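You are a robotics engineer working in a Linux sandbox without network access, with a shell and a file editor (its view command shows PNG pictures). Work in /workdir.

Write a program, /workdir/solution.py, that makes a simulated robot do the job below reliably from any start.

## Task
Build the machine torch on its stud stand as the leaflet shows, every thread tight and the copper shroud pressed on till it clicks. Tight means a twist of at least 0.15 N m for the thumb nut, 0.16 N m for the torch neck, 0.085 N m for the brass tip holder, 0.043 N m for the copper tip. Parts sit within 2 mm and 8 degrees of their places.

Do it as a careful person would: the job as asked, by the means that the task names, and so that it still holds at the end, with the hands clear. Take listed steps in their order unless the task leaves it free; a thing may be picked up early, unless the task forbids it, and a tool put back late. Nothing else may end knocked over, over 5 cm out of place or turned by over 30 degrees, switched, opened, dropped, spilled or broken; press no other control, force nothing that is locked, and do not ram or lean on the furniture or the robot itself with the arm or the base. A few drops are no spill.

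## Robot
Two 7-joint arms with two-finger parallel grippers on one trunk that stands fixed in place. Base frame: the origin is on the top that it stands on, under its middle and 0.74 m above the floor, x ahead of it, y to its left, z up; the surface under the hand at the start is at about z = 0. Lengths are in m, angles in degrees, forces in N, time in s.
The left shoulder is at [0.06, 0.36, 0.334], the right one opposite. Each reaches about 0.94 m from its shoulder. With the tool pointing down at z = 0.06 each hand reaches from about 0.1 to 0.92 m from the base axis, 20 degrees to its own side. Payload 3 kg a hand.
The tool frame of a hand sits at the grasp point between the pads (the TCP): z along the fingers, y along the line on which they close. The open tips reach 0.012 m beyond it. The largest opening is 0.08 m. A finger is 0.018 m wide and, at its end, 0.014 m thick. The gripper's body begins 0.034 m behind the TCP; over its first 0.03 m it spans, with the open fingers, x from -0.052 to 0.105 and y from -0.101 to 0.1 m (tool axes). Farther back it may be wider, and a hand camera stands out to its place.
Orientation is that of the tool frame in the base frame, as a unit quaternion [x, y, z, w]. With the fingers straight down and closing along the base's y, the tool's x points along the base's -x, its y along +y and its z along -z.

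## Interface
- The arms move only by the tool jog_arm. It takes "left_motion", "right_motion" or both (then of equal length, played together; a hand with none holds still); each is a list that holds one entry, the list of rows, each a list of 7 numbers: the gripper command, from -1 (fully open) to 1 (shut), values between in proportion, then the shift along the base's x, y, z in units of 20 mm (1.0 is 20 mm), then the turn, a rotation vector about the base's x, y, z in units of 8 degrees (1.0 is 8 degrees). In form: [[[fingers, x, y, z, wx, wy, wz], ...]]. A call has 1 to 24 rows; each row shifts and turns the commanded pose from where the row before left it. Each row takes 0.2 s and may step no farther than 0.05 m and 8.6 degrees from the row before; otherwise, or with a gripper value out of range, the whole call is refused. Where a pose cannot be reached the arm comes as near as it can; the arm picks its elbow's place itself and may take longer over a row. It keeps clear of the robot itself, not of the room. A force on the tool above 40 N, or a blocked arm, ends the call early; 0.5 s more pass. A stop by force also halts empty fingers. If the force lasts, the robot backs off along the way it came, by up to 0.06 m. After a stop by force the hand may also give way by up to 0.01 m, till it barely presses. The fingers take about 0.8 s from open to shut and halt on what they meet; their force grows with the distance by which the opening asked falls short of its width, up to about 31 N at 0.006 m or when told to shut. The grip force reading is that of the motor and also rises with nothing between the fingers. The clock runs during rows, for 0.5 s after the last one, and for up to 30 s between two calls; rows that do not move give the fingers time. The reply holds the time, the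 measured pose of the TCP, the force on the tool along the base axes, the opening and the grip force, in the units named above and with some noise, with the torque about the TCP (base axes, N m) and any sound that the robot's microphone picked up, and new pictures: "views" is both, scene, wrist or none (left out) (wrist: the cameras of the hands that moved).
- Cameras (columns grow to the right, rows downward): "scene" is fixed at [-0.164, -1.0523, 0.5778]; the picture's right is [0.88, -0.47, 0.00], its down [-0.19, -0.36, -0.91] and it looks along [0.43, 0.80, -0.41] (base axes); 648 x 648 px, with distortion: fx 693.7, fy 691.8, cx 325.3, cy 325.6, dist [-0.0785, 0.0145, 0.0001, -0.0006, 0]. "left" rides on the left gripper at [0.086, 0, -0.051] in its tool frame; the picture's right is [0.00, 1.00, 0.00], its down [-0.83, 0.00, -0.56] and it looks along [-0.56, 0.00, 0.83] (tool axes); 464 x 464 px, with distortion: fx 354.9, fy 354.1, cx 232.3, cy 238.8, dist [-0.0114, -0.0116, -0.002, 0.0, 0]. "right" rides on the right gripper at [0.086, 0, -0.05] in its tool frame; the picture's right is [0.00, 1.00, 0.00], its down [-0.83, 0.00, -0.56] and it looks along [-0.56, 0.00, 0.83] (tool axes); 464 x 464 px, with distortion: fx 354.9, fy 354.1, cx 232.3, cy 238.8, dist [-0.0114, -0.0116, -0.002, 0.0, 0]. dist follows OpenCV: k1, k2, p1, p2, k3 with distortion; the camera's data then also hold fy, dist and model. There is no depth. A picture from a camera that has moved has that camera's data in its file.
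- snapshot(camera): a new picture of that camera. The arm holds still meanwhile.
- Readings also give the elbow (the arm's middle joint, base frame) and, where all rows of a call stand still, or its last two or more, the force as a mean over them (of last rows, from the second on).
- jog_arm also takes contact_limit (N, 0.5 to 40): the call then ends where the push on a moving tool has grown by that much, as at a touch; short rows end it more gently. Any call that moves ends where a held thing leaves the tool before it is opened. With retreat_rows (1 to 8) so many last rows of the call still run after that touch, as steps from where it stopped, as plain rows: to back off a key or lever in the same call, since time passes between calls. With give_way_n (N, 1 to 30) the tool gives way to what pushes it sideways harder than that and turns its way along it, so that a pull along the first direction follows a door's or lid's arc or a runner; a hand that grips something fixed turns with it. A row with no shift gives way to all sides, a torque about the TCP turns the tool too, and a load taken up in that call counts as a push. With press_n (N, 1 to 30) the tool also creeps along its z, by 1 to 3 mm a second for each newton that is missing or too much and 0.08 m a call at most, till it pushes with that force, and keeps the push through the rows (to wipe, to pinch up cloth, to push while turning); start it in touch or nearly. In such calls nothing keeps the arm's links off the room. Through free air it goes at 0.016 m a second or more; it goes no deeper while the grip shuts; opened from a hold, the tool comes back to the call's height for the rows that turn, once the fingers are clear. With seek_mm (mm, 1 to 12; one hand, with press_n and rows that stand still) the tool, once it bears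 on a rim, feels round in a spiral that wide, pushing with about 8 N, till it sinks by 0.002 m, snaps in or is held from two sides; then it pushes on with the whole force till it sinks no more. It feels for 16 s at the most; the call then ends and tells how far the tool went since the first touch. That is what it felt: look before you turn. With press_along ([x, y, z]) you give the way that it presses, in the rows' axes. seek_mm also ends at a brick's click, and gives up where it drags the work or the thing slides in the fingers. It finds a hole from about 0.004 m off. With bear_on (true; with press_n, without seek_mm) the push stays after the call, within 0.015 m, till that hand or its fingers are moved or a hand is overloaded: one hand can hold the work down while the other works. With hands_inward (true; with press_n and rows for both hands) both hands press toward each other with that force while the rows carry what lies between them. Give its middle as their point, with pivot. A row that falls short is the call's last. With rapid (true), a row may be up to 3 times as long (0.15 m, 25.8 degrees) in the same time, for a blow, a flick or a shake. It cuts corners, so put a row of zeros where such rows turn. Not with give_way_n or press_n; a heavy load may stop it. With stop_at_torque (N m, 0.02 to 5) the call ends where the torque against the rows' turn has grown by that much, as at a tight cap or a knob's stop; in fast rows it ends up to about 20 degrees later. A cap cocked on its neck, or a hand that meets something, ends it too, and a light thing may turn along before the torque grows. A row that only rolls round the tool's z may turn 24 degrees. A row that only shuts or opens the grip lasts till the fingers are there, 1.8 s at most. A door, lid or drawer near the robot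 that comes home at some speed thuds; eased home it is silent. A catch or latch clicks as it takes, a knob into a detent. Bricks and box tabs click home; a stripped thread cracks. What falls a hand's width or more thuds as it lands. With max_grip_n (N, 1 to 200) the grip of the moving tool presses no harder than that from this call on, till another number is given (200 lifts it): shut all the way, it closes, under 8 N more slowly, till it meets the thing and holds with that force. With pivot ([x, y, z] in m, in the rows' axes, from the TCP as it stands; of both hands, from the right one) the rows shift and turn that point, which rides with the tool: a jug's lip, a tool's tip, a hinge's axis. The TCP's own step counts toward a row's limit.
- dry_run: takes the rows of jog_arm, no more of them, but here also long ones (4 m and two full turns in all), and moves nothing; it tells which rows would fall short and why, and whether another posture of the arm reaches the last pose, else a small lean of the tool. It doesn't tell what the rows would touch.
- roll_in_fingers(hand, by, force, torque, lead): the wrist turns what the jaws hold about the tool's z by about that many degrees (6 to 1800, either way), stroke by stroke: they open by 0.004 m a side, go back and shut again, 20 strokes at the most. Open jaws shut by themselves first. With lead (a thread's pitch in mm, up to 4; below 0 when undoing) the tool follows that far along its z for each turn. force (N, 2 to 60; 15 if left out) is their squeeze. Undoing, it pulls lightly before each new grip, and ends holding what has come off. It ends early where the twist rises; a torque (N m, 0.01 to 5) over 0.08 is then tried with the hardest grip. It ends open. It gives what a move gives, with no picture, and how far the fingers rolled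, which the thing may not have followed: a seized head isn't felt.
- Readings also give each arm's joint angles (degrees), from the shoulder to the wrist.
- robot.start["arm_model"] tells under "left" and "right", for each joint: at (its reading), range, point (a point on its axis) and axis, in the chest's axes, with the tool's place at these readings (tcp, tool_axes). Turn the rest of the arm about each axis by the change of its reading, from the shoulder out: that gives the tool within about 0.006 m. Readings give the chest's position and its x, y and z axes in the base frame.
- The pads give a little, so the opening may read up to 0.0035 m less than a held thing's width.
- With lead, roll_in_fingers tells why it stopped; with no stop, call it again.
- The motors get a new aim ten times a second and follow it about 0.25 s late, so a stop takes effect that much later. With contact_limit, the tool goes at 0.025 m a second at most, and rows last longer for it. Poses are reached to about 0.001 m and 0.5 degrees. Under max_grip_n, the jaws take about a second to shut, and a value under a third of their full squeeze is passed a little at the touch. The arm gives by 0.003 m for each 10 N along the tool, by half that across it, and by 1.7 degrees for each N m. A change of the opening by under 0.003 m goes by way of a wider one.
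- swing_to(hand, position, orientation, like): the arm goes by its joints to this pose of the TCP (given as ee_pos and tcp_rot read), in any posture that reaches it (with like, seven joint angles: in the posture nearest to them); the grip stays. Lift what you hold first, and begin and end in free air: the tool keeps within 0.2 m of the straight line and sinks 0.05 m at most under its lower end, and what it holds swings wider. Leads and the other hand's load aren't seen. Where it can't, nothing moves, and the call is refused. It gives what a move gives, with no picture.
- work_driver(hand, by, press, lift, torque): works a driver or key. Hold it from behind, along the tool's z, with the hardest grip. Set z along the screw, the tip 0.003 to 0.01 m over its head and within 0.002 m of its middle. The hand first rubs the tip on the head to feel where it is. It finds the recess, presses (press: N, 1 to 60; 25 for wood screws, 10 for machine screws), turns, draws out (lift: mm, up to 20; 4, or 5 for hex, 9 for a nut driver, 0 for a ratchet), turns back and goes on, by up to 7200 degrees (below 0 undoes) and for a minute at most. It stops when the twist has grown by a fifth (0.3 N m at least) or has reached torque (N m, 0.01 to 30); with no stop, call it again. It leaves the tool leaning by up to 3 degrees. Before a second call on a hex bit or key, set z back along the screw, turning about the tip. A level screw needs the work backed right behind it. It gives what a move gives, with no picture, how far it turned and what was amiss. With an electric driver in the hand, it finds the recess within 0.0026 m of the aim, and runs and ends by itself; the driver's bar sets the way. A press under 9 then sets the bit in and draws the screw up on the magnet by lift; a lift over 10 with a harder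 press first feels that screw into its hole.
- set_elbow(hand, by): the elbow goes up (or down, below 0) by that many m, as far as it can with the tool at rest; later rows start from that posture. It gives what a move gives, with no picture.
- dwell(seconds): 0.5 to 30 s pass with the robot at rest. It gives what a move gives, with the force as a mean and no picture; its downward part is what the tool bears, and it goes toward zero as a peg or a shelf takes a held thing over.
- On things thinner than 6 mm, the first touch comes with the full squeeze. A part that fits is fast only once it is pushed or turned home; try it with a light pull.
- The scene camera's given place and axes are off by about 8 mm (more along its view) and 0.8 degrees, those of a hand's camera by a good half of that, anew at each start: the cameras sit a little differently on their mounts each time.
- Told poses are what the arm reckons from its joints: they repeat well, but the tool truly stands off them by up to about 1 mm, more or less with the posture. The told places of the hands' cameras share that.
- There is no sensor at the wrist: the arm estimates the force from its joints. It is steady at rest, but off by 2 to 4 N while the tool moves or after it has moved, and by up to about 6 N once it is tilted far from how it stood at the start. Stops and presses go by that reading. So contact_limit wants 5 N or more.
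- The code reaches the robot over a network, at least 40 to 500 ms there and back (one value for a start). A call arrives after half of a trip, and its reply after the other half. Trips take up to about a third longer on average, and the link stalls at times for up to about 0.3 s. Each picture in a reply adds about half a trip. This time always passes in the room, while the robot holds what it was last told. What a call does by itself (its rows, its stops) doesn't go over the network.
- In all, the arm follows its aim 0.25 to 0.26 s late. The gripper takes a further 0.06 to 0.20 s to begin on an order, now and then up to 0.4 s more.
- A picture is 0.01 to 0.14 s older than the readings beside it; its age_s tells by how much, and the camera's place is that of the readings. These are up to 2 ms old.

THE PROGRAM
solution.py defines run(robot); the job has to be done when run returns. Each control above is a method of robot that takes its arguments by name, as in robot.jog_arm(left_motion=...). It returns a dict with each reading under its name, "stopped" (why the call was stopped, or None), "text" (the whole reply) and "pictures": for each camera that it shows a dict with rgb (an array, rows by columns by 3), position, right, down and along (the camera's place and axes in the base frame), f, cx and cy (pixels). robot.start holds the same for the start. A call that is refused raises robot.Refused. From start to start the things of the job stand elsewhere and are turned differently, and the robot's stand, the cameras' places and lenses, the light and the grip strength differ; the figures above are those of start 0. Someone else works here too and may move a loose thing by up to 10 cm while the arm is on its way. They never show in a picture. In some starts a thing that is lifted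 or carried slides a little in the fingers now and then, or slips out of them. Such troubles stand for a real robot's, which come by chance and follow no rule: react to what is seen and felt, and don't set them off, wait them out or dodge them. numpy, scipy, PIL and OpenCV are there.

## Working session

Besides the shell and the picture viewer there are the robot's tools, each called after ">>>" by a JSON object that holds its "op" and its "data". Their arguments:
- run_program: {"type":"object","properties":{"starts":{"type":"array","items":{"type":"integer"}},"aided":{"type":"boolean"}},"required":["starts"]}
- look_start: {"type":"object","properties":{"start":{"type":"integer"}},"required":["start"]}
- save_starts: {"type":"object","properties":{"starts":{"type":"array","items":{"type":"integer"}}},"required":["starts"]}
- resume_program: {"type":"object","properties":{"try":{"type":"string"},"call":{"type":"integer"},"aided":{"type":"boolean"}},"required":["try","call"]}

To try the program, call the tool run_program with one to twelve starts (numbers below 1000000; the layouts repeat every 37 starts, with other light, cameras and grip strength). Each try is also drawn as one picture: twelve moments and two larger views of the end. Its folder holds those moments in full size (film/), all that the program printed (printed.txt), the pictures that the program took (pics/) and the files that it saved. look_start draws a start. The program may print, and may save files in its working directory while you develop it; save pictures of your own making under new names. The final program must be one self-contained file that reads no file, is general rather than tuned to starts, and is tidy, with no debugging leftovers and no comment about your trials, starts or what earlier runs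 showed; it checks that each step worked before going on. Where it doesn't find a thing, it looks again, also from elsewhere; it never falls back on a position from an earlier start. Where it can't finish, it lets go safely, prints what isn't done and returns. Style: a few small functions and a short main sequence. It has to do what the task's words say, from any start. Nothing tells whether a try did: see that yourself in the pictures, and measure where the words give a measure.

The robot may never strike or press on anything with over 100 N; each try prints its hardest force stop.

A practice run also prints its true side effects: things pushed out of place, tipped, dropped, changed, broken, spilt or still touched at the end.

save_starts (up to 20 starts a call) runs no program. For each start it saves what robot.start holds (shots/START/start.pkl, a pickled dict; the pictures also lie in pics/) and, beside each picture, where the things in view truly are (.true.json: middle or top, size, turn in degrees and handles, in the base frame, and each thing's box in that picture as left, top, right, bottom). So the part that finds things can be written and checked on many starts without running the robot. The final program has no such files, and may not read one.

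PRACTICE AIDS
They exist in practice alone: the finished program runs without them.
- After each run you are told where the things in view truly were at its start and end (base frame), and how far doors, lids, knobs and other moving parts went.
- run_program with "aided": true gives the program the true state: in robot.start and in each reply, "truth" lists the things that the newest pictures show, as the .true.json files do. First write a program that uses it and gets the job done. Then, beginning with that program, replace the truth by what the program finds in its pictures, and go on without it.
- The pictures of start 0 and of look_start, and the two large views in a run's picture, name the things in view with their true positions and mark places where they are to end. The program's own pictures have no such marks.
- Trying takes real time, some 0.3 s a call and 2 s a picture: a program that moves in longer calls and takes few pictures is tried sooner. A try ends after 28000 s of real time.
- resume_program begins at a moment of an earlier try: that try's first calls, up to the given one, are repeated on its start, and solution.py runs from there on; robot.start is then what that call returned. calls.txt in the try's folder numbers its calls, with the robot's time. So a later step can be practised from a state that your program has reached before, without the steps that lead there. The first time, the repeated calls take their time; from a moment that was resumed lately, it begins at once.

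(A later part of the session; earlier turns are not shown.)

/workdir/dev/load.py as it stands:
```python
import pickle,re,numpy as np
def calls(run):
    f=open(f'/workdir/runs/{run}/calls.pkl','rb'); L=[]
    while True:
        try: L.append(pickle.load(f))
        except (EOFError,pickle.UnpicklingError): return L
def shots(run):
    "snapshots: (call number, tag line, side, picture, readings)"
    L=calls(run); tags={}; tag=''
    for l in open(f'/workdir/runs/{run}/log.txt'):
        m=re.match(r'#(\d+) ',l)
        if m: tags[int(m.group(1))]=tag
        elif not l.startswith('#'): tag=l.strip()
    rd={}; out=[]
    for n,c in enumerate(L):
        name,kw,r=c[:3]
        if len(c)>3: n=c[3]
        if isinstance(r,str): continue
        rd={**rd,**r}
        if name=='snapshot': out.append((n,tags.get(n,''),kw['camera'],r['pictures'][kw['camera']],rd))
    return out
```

```bash
cd /workdir; cat dev/f.sh; grep -av "^#" runs/030_start108/log.txt | cut -c1-170 | grep -av "home_in\|check_grip\|aim \|stroke height" | head -120
```

```text
f () 
{ 
    awk -v a=$2 -v b=$3 '/^#[0-9]+ /{n=substr($1,2)+0} n>=a&&n<=b' runs/$1/log.txt | sed -e "s/jog_arm //; s/'\(left\|right\)_motion': /\1 /; s/ rt=[0-9]*//; s/ t=None//; s/{'camera': '\([a-z]*\)'}/\1/; s/'//g; s/{stops so far[^}]*}//" | cut -c1-${4:-250}
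}
CHECKPOINT clear_the_stand  cpu=77 137
  THING leaflet 0.0 [657.  -44.5  92.5] 120 <37 1 -41 t120/0>
  THING robot's foot 0.0 [ 60.  360.2  50. ] 0 
  THING robot's foot 0.0 [  60.  -359.8   50. ] 0 
  THING stand 1.07 [290.4  20.5  42.7] 0 
  THING neck board 0.86 [ 335.2 -198.3   10.7] 0 
  THING plate board 0.71 [346.5 285.1  12.3] 0 
  THING spring housing 0.76 [168.5 200.    8.1] 0 <0 0 0 t0/0>
  THING insulating plate 0.74 [263.7 231.9  23.2] 0 <1 -0 0 t0/0>
  THING neck plate 0.64 [488.8 310.4  25.9] 7 <-0 0 -0 t7/7>
  THING copper shroud 0.67 [343.6 -64.1  13.5] 90 <1 1 -0 t90/90>
  THING insulator ring 0.76 [  98.5 -146.6    4.2] 0 <-1 0 -1 t0/0>
  THING brass tip holder 0.72 [255.6  28.4  20.4] 0 <1 0 0 t0/0>
  THING copper tip 0.68 [ 271.1 -329.4   14.4] 0 <0 1 -1 t0/0>
  THING die spring 0.66 [335.2 408.2  23.5] 0 <0 0 -0 t0/0>
  THING gas diffuser 0.63 [ 191.8 -232.6    9.7] 0 <-0 0 -0 t0/0>
  THING die spring 0.53 [199.5 111.2  11.8] 0 <0 0 -0 t0/0>
  THING thumb nut 0.52 [444.8 -73.2   7.3] 0 <-0 1 -1 t0/0>
  THING die spring 0.5 [456.1 200.1  25.3] 4 <0 0 1 t4/0>
  THING die spring 0.37 [449.1   9.   13.1] 2 <0 1 1 t2/0>
  THING torch neck 0.2 [387.  -10.6  25.6] 109 <-5 0 -1 t109/71>
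ASIDE brass tip holder [0.256 0.028 0.02 ]
   refresh brass tip holder True 0.82 [254.9  28.6  19.7] [-0.7  0.3 -0.8] 0 <-0 1 -0 t0/0>
PICK brass tip holder right 1.6 0.0 [ 0.  0. 28.] 0
CHECKPOINT mount insulating plate cpu=102 171
   refresh insulating plate True 0.8 [263.3 231.9  22.9] [-0.4 -0.  -0.2] 0 <0 -0 -0 t0/0>
   refresh spring housing False 0.79 [168.1 200.5   7.9] [-0.4  0.4 -0.2] 0 <0 0 -0 t0/0>
PICK insulating plate right 2.2 0.0 [-14.   0.  11.] 0
PUT insulating plate right [ 58.   5.   0. 150.   0.  24. -32.]
   lower 1.8 of 62.8 [ 0.1 -0.1]
   in place 0.82 [-0.1 -0.2 -0.2] 0.3 <-1 0 -0 t0/0>
CHECKPOINT mount spring housing cpu=112 211
   refresh spring housing True 0.8 [167.9 200.3   8. ] [-0.2 -0.2  0. ] 0 <-0 0 -0 t0/0>
   refresh die spring False 0.57 [199.1 111.6  11.7] [-0.3  0.4 -0.1] 0 <0 1 -0 t0/0>
PICK spring housing right 2.9 0.0 [30.  0. 23.] 0
MISHAP the spring housing is not where it was
   refresh spring housing True 0.78 [ 96.5 183.8   7.8] [-71.7 -16.4  -0.2] 0 <-1 -0 -0 t0/0>
   refresh die spring False 0.55 [199.  111.4  11.6] [-0.1 -0.2 -0.1] 0 <0 0 -0 t0/0>
PICK spring housing right 4.9 0.0 [-14.   0.  17.] 0
PUT spring housing right [ 49.   4.   8. 150.  -2.  25. -31.]
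   lower 0.5 of 54.9 [ 0.1 -0.1]
   in place 0.84 [-0.6  0.2  0. ] 0.2 <-0 -0 0 t0/0>
CHECKPOINT mount die spring cpu=128 270
   refresh die spring True 0.46 [335.1 408.2  23.5] [-0.1  0.  -0. ] 0 <0 0 -0 t0/0>
PICK die spring right 3.7 170.0 [ 0.7  0.  -2.4] 10
PUT die spring right [  58.    9.    3.  139.    0.   42. -179.]
   lower -0.9 of 11.8 [ 0.  -0.5]
   in place 0.37 [ 0.   0.4 -1.5] 0.5 <-0 -0 -1 t1/0>
CHECKPOINT mount die spring cpu=139 322
   refresh die spring True 0.68 [199.2 111.1  11.6] [ 0.2 -0.3 -0. ] 0 <0 0 -0 t0/0>
PICK die spring right 1.6 0.0 [ 0.   0.  26.5] 0
PUT die spring right [ 58.   7.   0. 144.  -0.  29. -91.]
   lower -0.3 of 11.8 [ 0.5 -0.1]
   in place 0.71 [ 0.2  0.4 -1.1] 1.4 <0 0 -1 t1/0>
CHECKPOINT mount die spring cpu=148 362
   refresh die spring True 0.48 [456.5 200.   23.7] [ 0.4 -0.1 -1.6] 0 <0 0 -0 t0/0>
   refresh brass tip holder False 0.78 [413.  103.8  11.6] [ 1.  0. -0.] 0 <1 1 -0 t0/0>
PICK die spring left 1.5 0.0 [ 0.   0.  26.5] 0
PUT die spring left [ 50.   2.   8. 151.  -5.  30. -41.]
   lower 10.9 of 11.8 [-0.1 -0.1]
   sought -0.9 [-0.   2.2]
   in place 0.54 [ 0.6  0.6 -1.8] 1.2 <1 1 -1 t1/0>
CHECKPOINT mount die spring cpu=158 408
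   refresh die spring True 0.5 [449.8   8.3  11.8] [ 0.6 -0.7 -1.3] 0 <1 0 -0 t0/0>
   refresh thumb nut False 0.46 [445.8 -73.6   7.2] [ 0.9 -0.5 -0.1] 0 <1 0 -1 t0/0>
   refresh torch neck False 0.2 [387.  -13.7  21.8] [ 0.  -3.  -3.8] 70 <-5 -3 -5 t70/71>
PICK die spring left 1.5 0.0 [ 0.   0.  26.5] 0
PUT die spring left [ 54.   3.   2. 150.  -0.  27. -94.]
   lower -0.6 of 11.8 [ 0.1 -0.1]
   in place 0.65 [ 0.2  0.2 -1.2] 0.2 <1 -0 -1 t0/0>
CHECKPOINT mount neck plate cpu=167 448
   refresh neck plate True 0.55 [489.4 310.2  25.6] [ 0.6 -0.2 -0.3] 7 <0 0 -0 t7/7>
   refresh brass tip holder False 0.72 [412.8 102.8  11.7] [-0.2 -1.   0.1] 0 <1 -0 -0 t0/0>
PICK neck plate left 0.7 0.0 [ 0.  0. 22.] 7
PUT neck plate left [ 52.   0.   4. 155.  -0.  25. -33.]
   lower 17.4 of 38.7 [-0.  -0.2]
   sought -0.3 [-0.1 -1.8]
   in place 0.62 [0.  0.1 0.5] 0.4 <0 1 1 t0/0>
CHECKPOINT mount thumb nut cpu=176 489
   ends [np.float64(1.53), np.float64(0.6)]
   refresh thumb nut True 0.5 [446.  -73.5   7.2] [ 0.2  0.1 -0.1] 0 <1 0 -1 t0/0>
   refresh torch neck False 0.12 [387.6 -12.8  22.3] [0.7 0.9 0.4] 70 <-4 -2 -5 t70/71>
   refresh thumb nut False 0.12 [409.3  -7.7   8.4] [-1.1 -0.4  0.1] 19 <1 1 -2 t19/33>
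PICK thumb nut left 1.2 0.0 [ 0.   0.  15.8] 0
   ends [np.float64(0.56), np.float64(0.32)]
PUT thumb nut left [ 49.  -4.   3. 161.   0.  22.  22.]
   lower -0.7 of 10.4 [0.4 0.7]
   in place 0.64 [-0.5  0.3  6.6] 0.3 <-0 1 1 t0/0>
   come_down [  72.   16.   -9.  140.    6.   24. -168.] height 5.87
   twist stopped in row 2 (right hand): the torque grew by the amount asked; the commanded pose is now the measured one [-0.17, 0.12, 0.05]
CHECKPOINT mount thumb nut cpu=194 624
   refresh copper shroud False 0.7 [343.4 -64.1  13.3] [-0.1 -0.1 -0.3] 90 <0 1 -1 t90/90>
   refresh brass tip holder False 0.58 [412.2 103.8  11.9] [-0.6  1.   0.2] 0 <0 1 -0 t0/0>
   refresh torch neck False 0.46 [391.6 -10.2  27.1] [1.5 0.3 1.8] 72 <-0 1 0 t72/71>
   refresh copper shroud False 0.65 [343.4 -64.2  13.1] [-0.  -0.1 -0.1] 90 <0 1 -1 t90/90>
   refresh insulator ring False 0.71 [  98.6 -146.9    4.4] [ 0.1 -0.2  0.2] 0 <-0 0 -1 t0/0>
   refresh copper tip False 0.67 [ 270.8 -329.8   14.4] [-0.2 -0.4 -0. ] 0 <-0 0 -1 t0/0>
   refresh gas diffuser False 0.57 [ 191.6 -232.7    9.7] [-0.1 -0.2  0. ] 0 <-0 0 -0 t0/0>
   refresh brass tip holder False 0.65 [412.5 104.   12. ] [0.3 0.2 0.1] 0 <0 1 0 t0/0>
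   refresh torch neck False 0.44 [391.9 -10.   26.9] [ 0.3  0.2 -0.1] 72 <-0 1 -0 t72/71>
   ends [np.float64(0.32), np.float64(0.26)]
   refresh thumb nut True 0.12 [403.6 691.4  14.2] [ 5.3 15.3  3.5] 59 <114 623 -61 t59/0>
MISHAP the thumb nut is not where it was
   refresh copper shroud False 0.64 [343.5 -64.   13. ] [ 0.   0.2 -0.1] 90 <0 1 -1 t90/90>
   refresh insulator ring False 0.71 [  98.6 -146.7    4.4] [0.1 0.1 0. ] 0 <-0 0 -1 t0/0>
   refresh copper tip False 0.62 [ 270.7 -329.7   14.4] [-0.1  0.2  0. ] 0 <-0 0 -1 t0/0>
   refresh gas diffuser False 0.56 [ 191.6 -232.6    9.7] [-0.1  0.2 -0. ] 0 <-0 0 -0 t0/0>
   refresh brass tip holder False 0.67 [412.6 104.1  12.1] [0.1 0.2 0.1] 0 <1 1 0 t0/0>
   refresh torch neck False 0.41 [391.9 -10.   26.8] [ 0.1  0.  -0.2] 72 <-0 1 -0 t72/71>
   refresh copper shroud False 0.63 [343.5 -64.   13.2] [0.  0.  0.2] 90 <0 1 -1 t90/90>
   refresh insulator ring False 0.72 [  98.5 -146.7    4.3] [-0.2  0.1 -0. ] 0 <-1 0 -1 t0/0>
   refresh copper tip False 0.69 [ 271.  -329.6   14.5] [0.3 0.  0.1] 0 <0 0 -0 t0/0>
   refresh gas diffuser False 0.56 [ 191.8 -232.7    9.7] [ 0.2 -0.1 -0.1] 0 <-0 0 -0 t0/0>
   refresh brass tip holder False 0.68 [412.7 103.9  12. ] [ 0.  -0.3 -0.1] 0 <1 1 0 t0/0>
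   refresh torch neck False 0.47 [391.9 -10.   26.6] [-0.1  0.  -0.2] 72 <-0 1 -0 t72/71>
   refresh copper shroud False 0.58 [343.3 -64.1  13.4] [-0.2 -0.1  0.2] 90 <0 1 -1 t90/90>
   refresh insulator ring False 0.74 [  98.5 -146.7    4.3] [ 0.1 -0.1  0. ] 0 <-0 0 -1 t0/0>
   refresh copper tip False 0.68 [ 271.  -329.4   14.5] [ 0.   0.2 -0.1] 0 <0 1 -1 t0/0>
   refresh gas diffuser False 0.59 [ 191.7 -232.6    9.8] [-0.1  0.   0.1] 0 <-0 0 -0 t0/0>
   refresh brass tip holder False 0.66 [412.3 103.9  12.2] [-0.4 -0.   0.1] 0 <0 1 0 t0/0>
```

```bash
cd /workdir; cat dev/sh.py; cat dev/off.py; cat dev/viz.py; . dev/f.sh; f 030_start108 405 415 200;  f 030_start108 489 496 200
```

```text
import sys; sys.path.insert(0,'/workdir/dev')
from load import *
import cv2
run=sys.argv[1]; S=shots(run); want=[int(a) for a in sys.argv[2].split(',')] if len(sys.argv)>2 and sys.argv[2]!='all' else [s[0] for s in S]
z=float(sys.argv[3]) if len(sys.argv)>3 else 1; cols=int(sys.argv[4]) if len(sys.argv)>4 else 3
T=[]
for n,tag,side,p,rd in S:
    if n in want:
        im=(255*(p['rgb'][:,:,::-1]/255.)**0.7).astype('uint8')
        if p['down'][2]>0: im=im[::-1,::-1]
        im=cv2.resize(im,(int(464*z),)*2,interpolation=cv2.INTER_AREA if z<1 else cv2.INTER_CUBIC); cv2.putText(im,f'{n} {side}',(3,14),0,0.5,(0,255,255),1); T.append(im)
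cols=min(cols,len(T))
while len(T)%cols: T.append(T[0]*0)
cv2.imwrite('/tmp/a.png',np.vstack([np.hstack(T[i:i+cols]) for i in range(0,len(T),cols)]))
"offline access to solution.py and saved states"
import sys,runpy,pickle,time,os; sys.path.insert(0,'/workdir/dev')
from load import *
__name__='<run_path>'
import types; sys.modules['<run_path>']=types.ModuleType('x')
_s=os.environ.get('SOL','/tmp/sol.py'); exec(compile(open(_s).read(),_s,'exec'))
exec(open('/workdir/dev/viz.py').read())
note=print
def views_of(run,cell,ns=None):
    out={}
    for n,tag,side,p,rd in shots(run):
        if ns is None or n in ns:
            cell.readings.update(rd); arm=[a for a in cell.arms if a.side==side][0]
            cell.call=lambda *a,**k:{'pictures':{side:p}}
            out[n]=look(arm); out[n].tool=arm.T; out[n].gap=arm.gap
    del cell.call
    return out
def draw(view,things,z=3,box=None,gamma=0.8):
    im=np.clip(view.rgb/view.arm.white*0.55,0,1)**gamma*255
    if box is None: box=(0,0,view.size,view.size)
    x0,y0,x1,y1=[int(v) for v in box]
    M=np.array([[z,0,-x0*z+(z-1)/2],[0,z,-y0*z+(z-1)/2]],float)
    im=np.ascontiguousarray(cv2.warpAffine(im,M,(int((x1-x0)*z),int((y1-y0)*z)),flags=cv2.INTER_CUBIC).clip(0,255).astype('uint8')[:,:,::-1])
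    for t in things:
        P,xy,n=view.outline(t)[:3]
        for p in xy@M[:,:2].T+M[:,2]: cv2.circle(im,(int(p[0]*16),int(p[1]*16)),14,(0,255,0),-1,cv2.LINE_AA,4)
    return im
def crop(view,thing,px=300,others=(),half=None):
    c=view.project(thing.middle); h=half or 1.25*math.hypot(thing.shape.radius,thing.shape.height/2)*view.focal[0]/view.depth(thing.middle)+4
    h=int(h)+1; c=c.astype(int)
    return cv2.resize(draw(view,[thing,*others],px/(2*h),(c[0]-h,c[1]-h,c[0]+h,c[1]+h)),(px,px))
def sheet(T,out,cols=6,labels=None):
    T=list(T)
    if labels:
        for m,l in zip(T,labels): cv2.putText(m,str(l),(2,12),0,0.42,(0,255,255),1)
    cols=min(cols,len(T))
    while len(T)%cols: T.append(T[0]*0)
    cv2.imwrite(out,np.vstack([np.hstack(T[i:i+cols]) for i in range(0,len(T),cols)]))
#405 t=667.2 {left 1x[0.5, 0.0, 0.0, 0.0, 0.0, 0.0, 0.0]} p=[0.2791, 0.0044, 0.0589] F=[2.7, -1.1, 0.6] M=[0.13, 0.14, 0.0] g=0.0198 0.0N   
#406 t=668.3 {left 2x[0.5, -0.007, -0.019, 0.374, 0.0, 0.0, 0.0]} p=[0.2787, 0.004, 0.0741] F=[2.4, -1.6, -1.7] M=[0.21, 0.13, -0.04] g=0.0198 0.1N   
#407 t=669.4 {left 2x[0.5, -0.022, -0.057, 1.123, 0.0, 0.0, 0.0]} p=[0.2778, 0.0017, 0.1187] F=[2.8, -0.7, -0.8] M=[0.05, 0.15, -0.07] g=0.0198 0.1N   
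#408 snapshot left   
   in place 0.54 [ 0.6  0.6 -1.8] 1.2 <1 1 -1 t1/0>
CHECKPOINT mount die spring cpu=158 408
#409 t=672.3 swing_to left[42, 13, 0, 135, 1, 30, -19] p=[0.4469, 0.0138, 0.1339] F=[-0.5, -2.2, -0.3] M=[0.19, -0.13, -0.04] g=0.0198 0.0N   
#410 t=673.3 swing_to left[42, 19, 0, 135, 1, 25, -19] p=[0.4471, 0.0144, 0.0933] F=[-0.2, -2.3, 0.8] M=[0.37, -0.1, 0.14] g=0.0198 0.1N   
#411 snapshot left   
#412 t=677.1 swing_to left[41, 20, 0, 132, 3, 29, -112] p=[0.4537, 0.0114, 0.0939] F=[0.4, -0.7, -1.7] M=[0.13, -0.1, 0.02] g=0.0198 0.1N   
#413 snapshot left   
   refresh die spring True 0.5 [449.8   8.3  11.8] [ 0.6 -0.7 -1.3] 0 <1 0 -0 t0/0>
   refresh thumb nut False 0.46 [445.8 -73.6   7.2] [ 0.9 -0.5 -0.1] 0 <1 0 -1 t0/0>
   refresh torch neck False 0.2 [387.  -13.7  21.8] [ 0.  -3.  -3.8] 70 <-5 -3 -5 t70/71>
PICK die spring left 1.5 0.0 [ 0.   0.  26.5] 0
#414 t=682.5 {left 1x[0.5, 0.0, 0.0, 0.0, 0.0, 0.0, 0.0]} p=[0.4538, 0.0114, 0.094] F=[1.3, -0.5, -1.1] M=[0.14, 0.04, 0.04] g=0.0198 0.1N   
#415 t=683.5 swing_to left[42, 19, 0, 132, 0, 29, -117] p=[0.4493, 0.008, 0.101] F=[2.5, -0.9, -2.4] M=[0.26, 0.2, -0.13] g=0.0198 0.0N   
#489 snapshot left   
   in place 0.62 [0.  0.1 0.5] 0.4 <0 1 1 t0/0>
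CHECKPOINT mount thumb nut cpu=176 489
#490 t=790.8 swing_to right[-73, 10, 0, 120, 0, 50, -90] p=[0.2227, -0.9075, 0.2398] F=[-0.9, 0.1, -0.7] M=[0.09, -0.09, 0.01] g=0.02 0.1N   
#491 t=793.4 swing_to left[48, 21, 0, 123, 1, 34, -12] p=[0.4431, -0.0692, 0.128] F=[0.5, -0.9, -1.2] M=[0.11, 0.05, 0.08] g=0.0588 0.0N   
#492 t=794.5 swing_to left[48, 26, 0, 123, 1, 29, -12] p=[0.443, -0.0697, 0.0877] F=[0.9, -1.2, 1.0] M=[0.17, 0.06, -0.05] g=0.0588 0.0N   
#493 snapshot left   
#494 t=798.1 swing_to left[48, 28, 0, 120, 3, 33, -105] p=[0.451, -0.0711, 0.0879] F=[1.4, -0.2, -0.7] M=[-0.01, 0.11, -0.07] g=0.0588 0.1N   
#495 snapshot left   
   ends [np.float64(1.53), np.float64(0.6)]
   refresh thumb nut True 0.5 [446.  -73.5   7.2] [ 0.2  0.1 -0.1] 0 <1 0 -1 t0/0>
   refresh torch neck False 0.12 [387.6 -12.8  22.3] [0.7 0.9 0.4] 70 <-4 -2 -5 t70/71>
   refresh thumb nut False 0.12 [409.3  -7.7   8.4] [-1.1 -0.4  0.1] 19 <1 1 -2 t19/33>
PICK thumb nut left 1.2 0.0 [ 0.   0.  15.8] 0
#496 t=809.9 {left 1x[0.228, 0.0, 0.0, 0.0, 0.0, 0.0, 0.0]} p=[0.4501, -0.0707, 0.0874] F=[1.6, -0.6, -1.9] M=[0.08, 0.07, -0.03] g=0.0307 0.1N   
```

```bash
cd /workdir; python3 dev/sh.py 030_start108 411,413,493,495 1.3 2
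```

```text
(no output)
```

View /tmp/a.png

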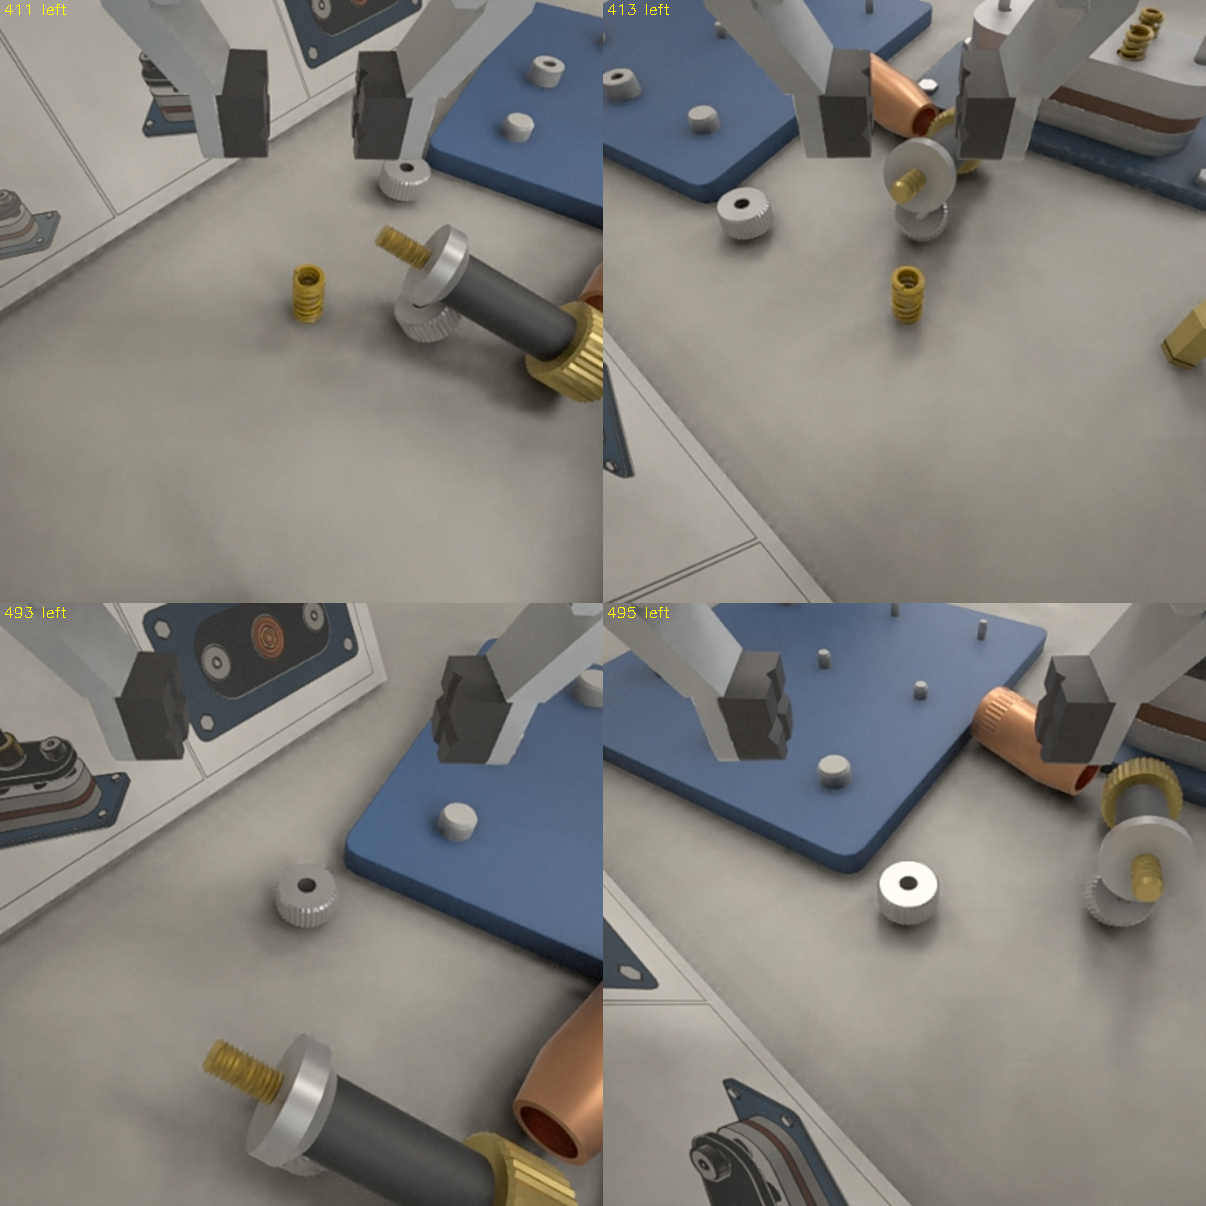

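```bash
cd /workdir; for s in 95 105 109 87 93 100 101 85 94; do echo "== $s"; grep -an "leant\|blocked\|limit at 40\|REFUSED\|MISHAP" runs/030_start$s/log.txt | sed -e "s/jog_arm //; s/'\(left\|right\)_motion': /\1 /; s/ rt=[0-9]*//; s/ t=None//; s/'//g; s/{stops so far[^}]*}//" | cut -c1-330 | head -14; done
```

```text
== 95
321:MISHAP the die spring is not where it was
903:#722 t=1123.2 {left 2x[1, 0, 0, 0, 0, 0, 0], press_n: 8, seek_mm: 3, press_along: [0, 0, -1]} p=[0.2928, 0.0717, 0.093] F=[5.3, 3.0, 4.3] M=[0.08, -0.41, -0.29] g=0.0209 23.3N STOP 2 (left hand): the arm was blocked (hand on something outside) {the left tool went since the first touch: [0.0001, 0.0006, -0.001], the left wris
908:#725 t=1125.5 {left 2x[1, 0, 0, 0, 0, 0, 0], press_n: 8, seek_mm: 3, press_along: [0, 0, -1]} p=[0.2929, 0.0716, 0.093] F=[4.9, 3.4, 4.1] M=[0.08, -0.41, -0.23] g=0.0209 23.0N STOP 2 (left hand): the arm was blocked (hand on something outside) {the left wrist leant on something, up to 44 N: , head pan, tilt: [5.0, 57.4], har
909:#726 t=1126.4 {left 1x[1, 0, 0, 0, 0, 0, 0]} p=[0.2929, 0.0716, 0.0931] F=[4.8, 3.2, 4.4] M=[0.07, -0.42, -0.23] g=0.0209 22.7N  {the left wrist leant on something, up to 7 N: , head pan, tilt: [5.0, 57.4], hardest press of base, trunk or arm so far: 43 N, stops so far: 2} 
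913:#728 t=1128.0 {left 3x[1.0, 0.0, 0.0, 0.411, -0.005, 0.001, -0.005]} p=[0.2924, 0.0716, 0.1169] F=[4.5, 0.6, 2.6] M=[0.07, -0.3, -0.48] g=0.0209 23.0N  {the left wrist leant on something, up to 7 N: , head pan, tilt: [5.0, 57.4], hardest press of base, trunk or arm so far: 43 N, stops so far: 2} 
927:#737 t=1139.9 {left 2x[1, 0, 0, 0, 0, 0, 0], press_n: 8, seek_mm: 3, press_along: [0, 0, -1]} p=[0.2933, 0.072, 0.0928] F=[2.3, 1.3, 4.5] M=[0.18, -0.3, -0.27] g=0.0209 23.1N STOP 2 (left hand): the arm was blocked (hand on something outside) {the left tool went since the first touch: [0.0012, 0.0026, -0.0058], the left wris
928:#738 t=1140.9 {left 1x[1, 0, 0, 0, 0, 0, 0]} p=[0.2933, 0.072, 0.0929] F=[2.5, 1.8, 4.9] M=[0.18, -0.32, -0.23] g=0.0209 23.4N  {the left wrist leant on something, up to 10 N: , head pan, tilt: [5.0, 57.4], hardest press of base, trunk or arm so far: 43 N, stops so far: 3} 
932:#740 t=1142.6 {left 8x[1.0, 0.0, 0.0, -0.05, 0.0, 0.0, 0.0], contact_limit: 12} p=[0.2933, 0.0719, 0.0928] F=[2.7, 1.7, 5.1] M=[0.21, -0.35, -0.24] g=0.0209 23.1N STOP 4 (left hand): the arm was blocked (hand on something outside) {the left wrist leant on something, up to 48 N: , head pan, tilt: [5.0, 57.4], hardest press of
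933:#741 t=1143.5 {left 1x[1, 0, 0, 0, 0, 0, 0]} p=[0.2933, 0.0719, 0.0929] F=[2.6, 1.7, 5.2] M=[0.2, -0.33, -0.25] g=0.0209 22.8N  {the left wrist leant on something, up to 11 N: , head pan, tilt: [5.0, 57.4], hardest press of base, trunk or arm so far: 47 N, stops so far: 4} 
935:#742 t=1144.6 {left 2x[1, 0, 0, 0, 0, 0, 0], press_n: 8, seek_mm: 3, press_along: [0, 0, -1]} p=[0.2933, 0.0719, 0.0929] F=[2.8, 1.8, 5.1] M=[0.22, -0.37, -0.26] g=0.0209 23.2N STOP 2 (left hand): the arm was blocked (hand on something outside) {the left wrist leant on something, up to 47 N: , head pan, tilt: [5.0, 57.4], ha
936:#743 t=1145.5 {left 1x[1, 0, 0, 0, 0, 0, 0]} p=[0.2933, 0.0719, 0.0929] F=[2.7, 2.1, 5.1] M=[0.19, -0.36, -0.27] g=0.0209 23.4N  {the left wrist leant on something, up to 10 N: , head pan, tilt: [5.0, 57.4], hardest press of base, trunk or arm so far: 47 N, stops so far: 5} 
940:#745 t=1147.2 {left 8x[1.0, 0.0, 0.0, -0.05, 0.0, 0.0, 0.0], contact_limit: 12} p=[0.2933, 0.0719, 0.0929] F=[3.4, 2.1, 4.8] M=[0.22, -0.39, -0.29] g=0.0209 22.7N STOP 4 (left hand): the arm was blocked (hand on something outside) {the left wrist leant on something, up to 47 N: , head pan, tilt: [5.0, 57.4], hardest press of
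941:#746 t=1148.1 {left 1x[1, 0, 0, 0, 0, 0, 0]} p=[0.2933, 0.0719, 0.093] F=[3.1, 2.2, 5.3] M=[0.22, -0.36, -0.25] g=0.0209 22.7N  {the left wrist leant on something, up to 9 N: , head pan, tilt: [5.0, 57.4], hardest press of base, trunk or arm so far: 47 N, stops so far: 6} 
943:#747 t=1149.3 {left 3x[1.0, 0.0, 0.0, 0.444, 0.0, 0.0, 0.0]} p=[0.2928, 0.0718, 0.1192] F=[5.6, 3.1, 4.6] M=[0.2, -0.42, -0.53] g=0.0209 23.1N  {the left wrist leant on something, up to 8 N: , head pan, tilt: [5.0, 57.4], hardest press of base, trunk or arm so far: 47 N, stops so far: 6} 
== 105
1197:#942 t=1417.5 {left 2x[1, 0, 0, 0, 0, 0, 0], press_n: 8, seek_mm: 3, press_along: [0, 0, -1]} p=[0.2909, 0.0192, 0.1655] F=[1.6, -0.1, -0.7] M=[-0.11, 0.01, 0.1] g=0.0189 14.4N STOP 2 (left hand): the arm was blocked (arm near the robots body) {the left tool went since the first touch: [0.0004, -0.0001, -0.0009], stops so f
1211:MISHAP the insulator ring does not go on
1293:MISHAP the brass tip holder is not where it was
1301:MISHAP the brass tip holder is not where it was
== 109
327:MISHAP the spring housing slipped out of the fingers
878:MISHAP the right hand is held up
924:#- swing_to left[22, 30, 1, 134, 59, 143, 108] REFUSED it found no way there; nothing moved
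1482:#1170 t=1771.5 {right 2x[0.257, 0.971, -0.561, 0.094, 0.0, 0.0, 0.0]} p=[0.3477, -0.112, 0.164] F=[-3.4, 2.5, -4.9] M=[0.23, 0.6, -0.12] g=0.0294 0.0N  {the right wrist leant on something, up to 4 N: } 
== 87
501:MISHAP the die spring is not where it was
510:MISHAP the die spring is not where it was
981:MISHAP the left hand is held up
1014:MISHAP the left hand is held up
1047:MISHAP the left hand is held up
1080:MISHAP the left hand is held up
== 93
171:#137 t=230.1 {right 9x[1.0, 0.0, 0.0, -0.047, 0.0, 0.0, -0.0], contact_limit: 6} p=[0.2901, -0.0936, 0.0344] F=[-1.3, 2.4, 0.0] M=[-0.33, 0.08, 0.01] g=0.0494 27.4N STOP 5 (right hand): the force on the tool passed its limit at 40 N (the readings are from after the stop)  
205:MISHAP the spring housing is not where it was
451:MISHAP the right hand is held up
569:MISHAP the neck plate slipped out of the fingers
== 100
356:#- swing_to right[43, 46, 36, 97, -33, 48, 21] REFUSED it found no way there; nothing moved
357:#- swing_to right[43, 46, 36, 97, -33, 48, 1] REFUSED it found no way there; nothing moved
359:#- swing_to right[43, 46, 36, 97, -33, 48, 21] REFUSED it found no way there; nothing moved
360:#- swing_to right[43, 46, 36, 97, -33, 48, 1] REFUSED it found no way there; nothing moved
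362:#- swing_to right[43, 46, 36, 97, -33, 48, 21] REFUSED it found no way there; nothing moved
488:#371 t=540.3 {left 1x[1.0, 0.0, 0.0, 0.0, 0.0, 0.0, 0.0], max_grip_n: 31} p=[0.4604, 0.1998, 0.0242] F=[-1.5, -0.7, -0.3] M=[0.07, -0.22, 0.2] g=0.0538 0.1N STOP 1 (left hand): the force on the tool passed its limit at 40 N (the readings are from after the stop)  
490:MISHAP the fingers did not shut on the neck plate
== 101
310:MISHAP the hands have no room for the die spring
414:#340 t=632.3 {right 6x[1.0, 0.0, 0.0, -0.048, 0.0, 0.0, 0.0], contact_limit: 6} p=[0.2403, -0.0432, 0.0346] F=[0.3, -0.1, 0.1] M=[-0.24, 0.04, 0.03] g=0.0493 31.7N STOP 4 (right hand): the force on the tool passed its limit at 40 N (the readings are from after the stop)  
510:MISHAP the die spring is not where it was
644:MISHAP the hands have no room for the die spring
711:MISHAP the hands have no room for the die spring
722:MISHAP the hands have no room for the die spring
733:MISHAP the hands have no room for the die spring
743:MISHAP the hands have no room for the die spring
753:MISHAP the hands have no room for the die spring
764:MISHAP the hands have no room for the die spring
775:MISHAP the hands have no room for the die spring
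785:MISHAP the hands have no room for the die spring
818:MISHAP the left hand is held up
832:MISHAP the hands have no room for the die spring
== 85
676:#- swing_to right[28, -7, -12, 155, -153, -20, -85] REFUSED it found no way there; nothing moved
677:#- swing_to right[21, -5, -10, 156, -137, -15, -78] REFUSED it found no way there; nothing moved
== 94
297:#- swing_to left[6, 4, -23, 158, -100, -1, -24] REFUSED it found no way there; nothing moved
```

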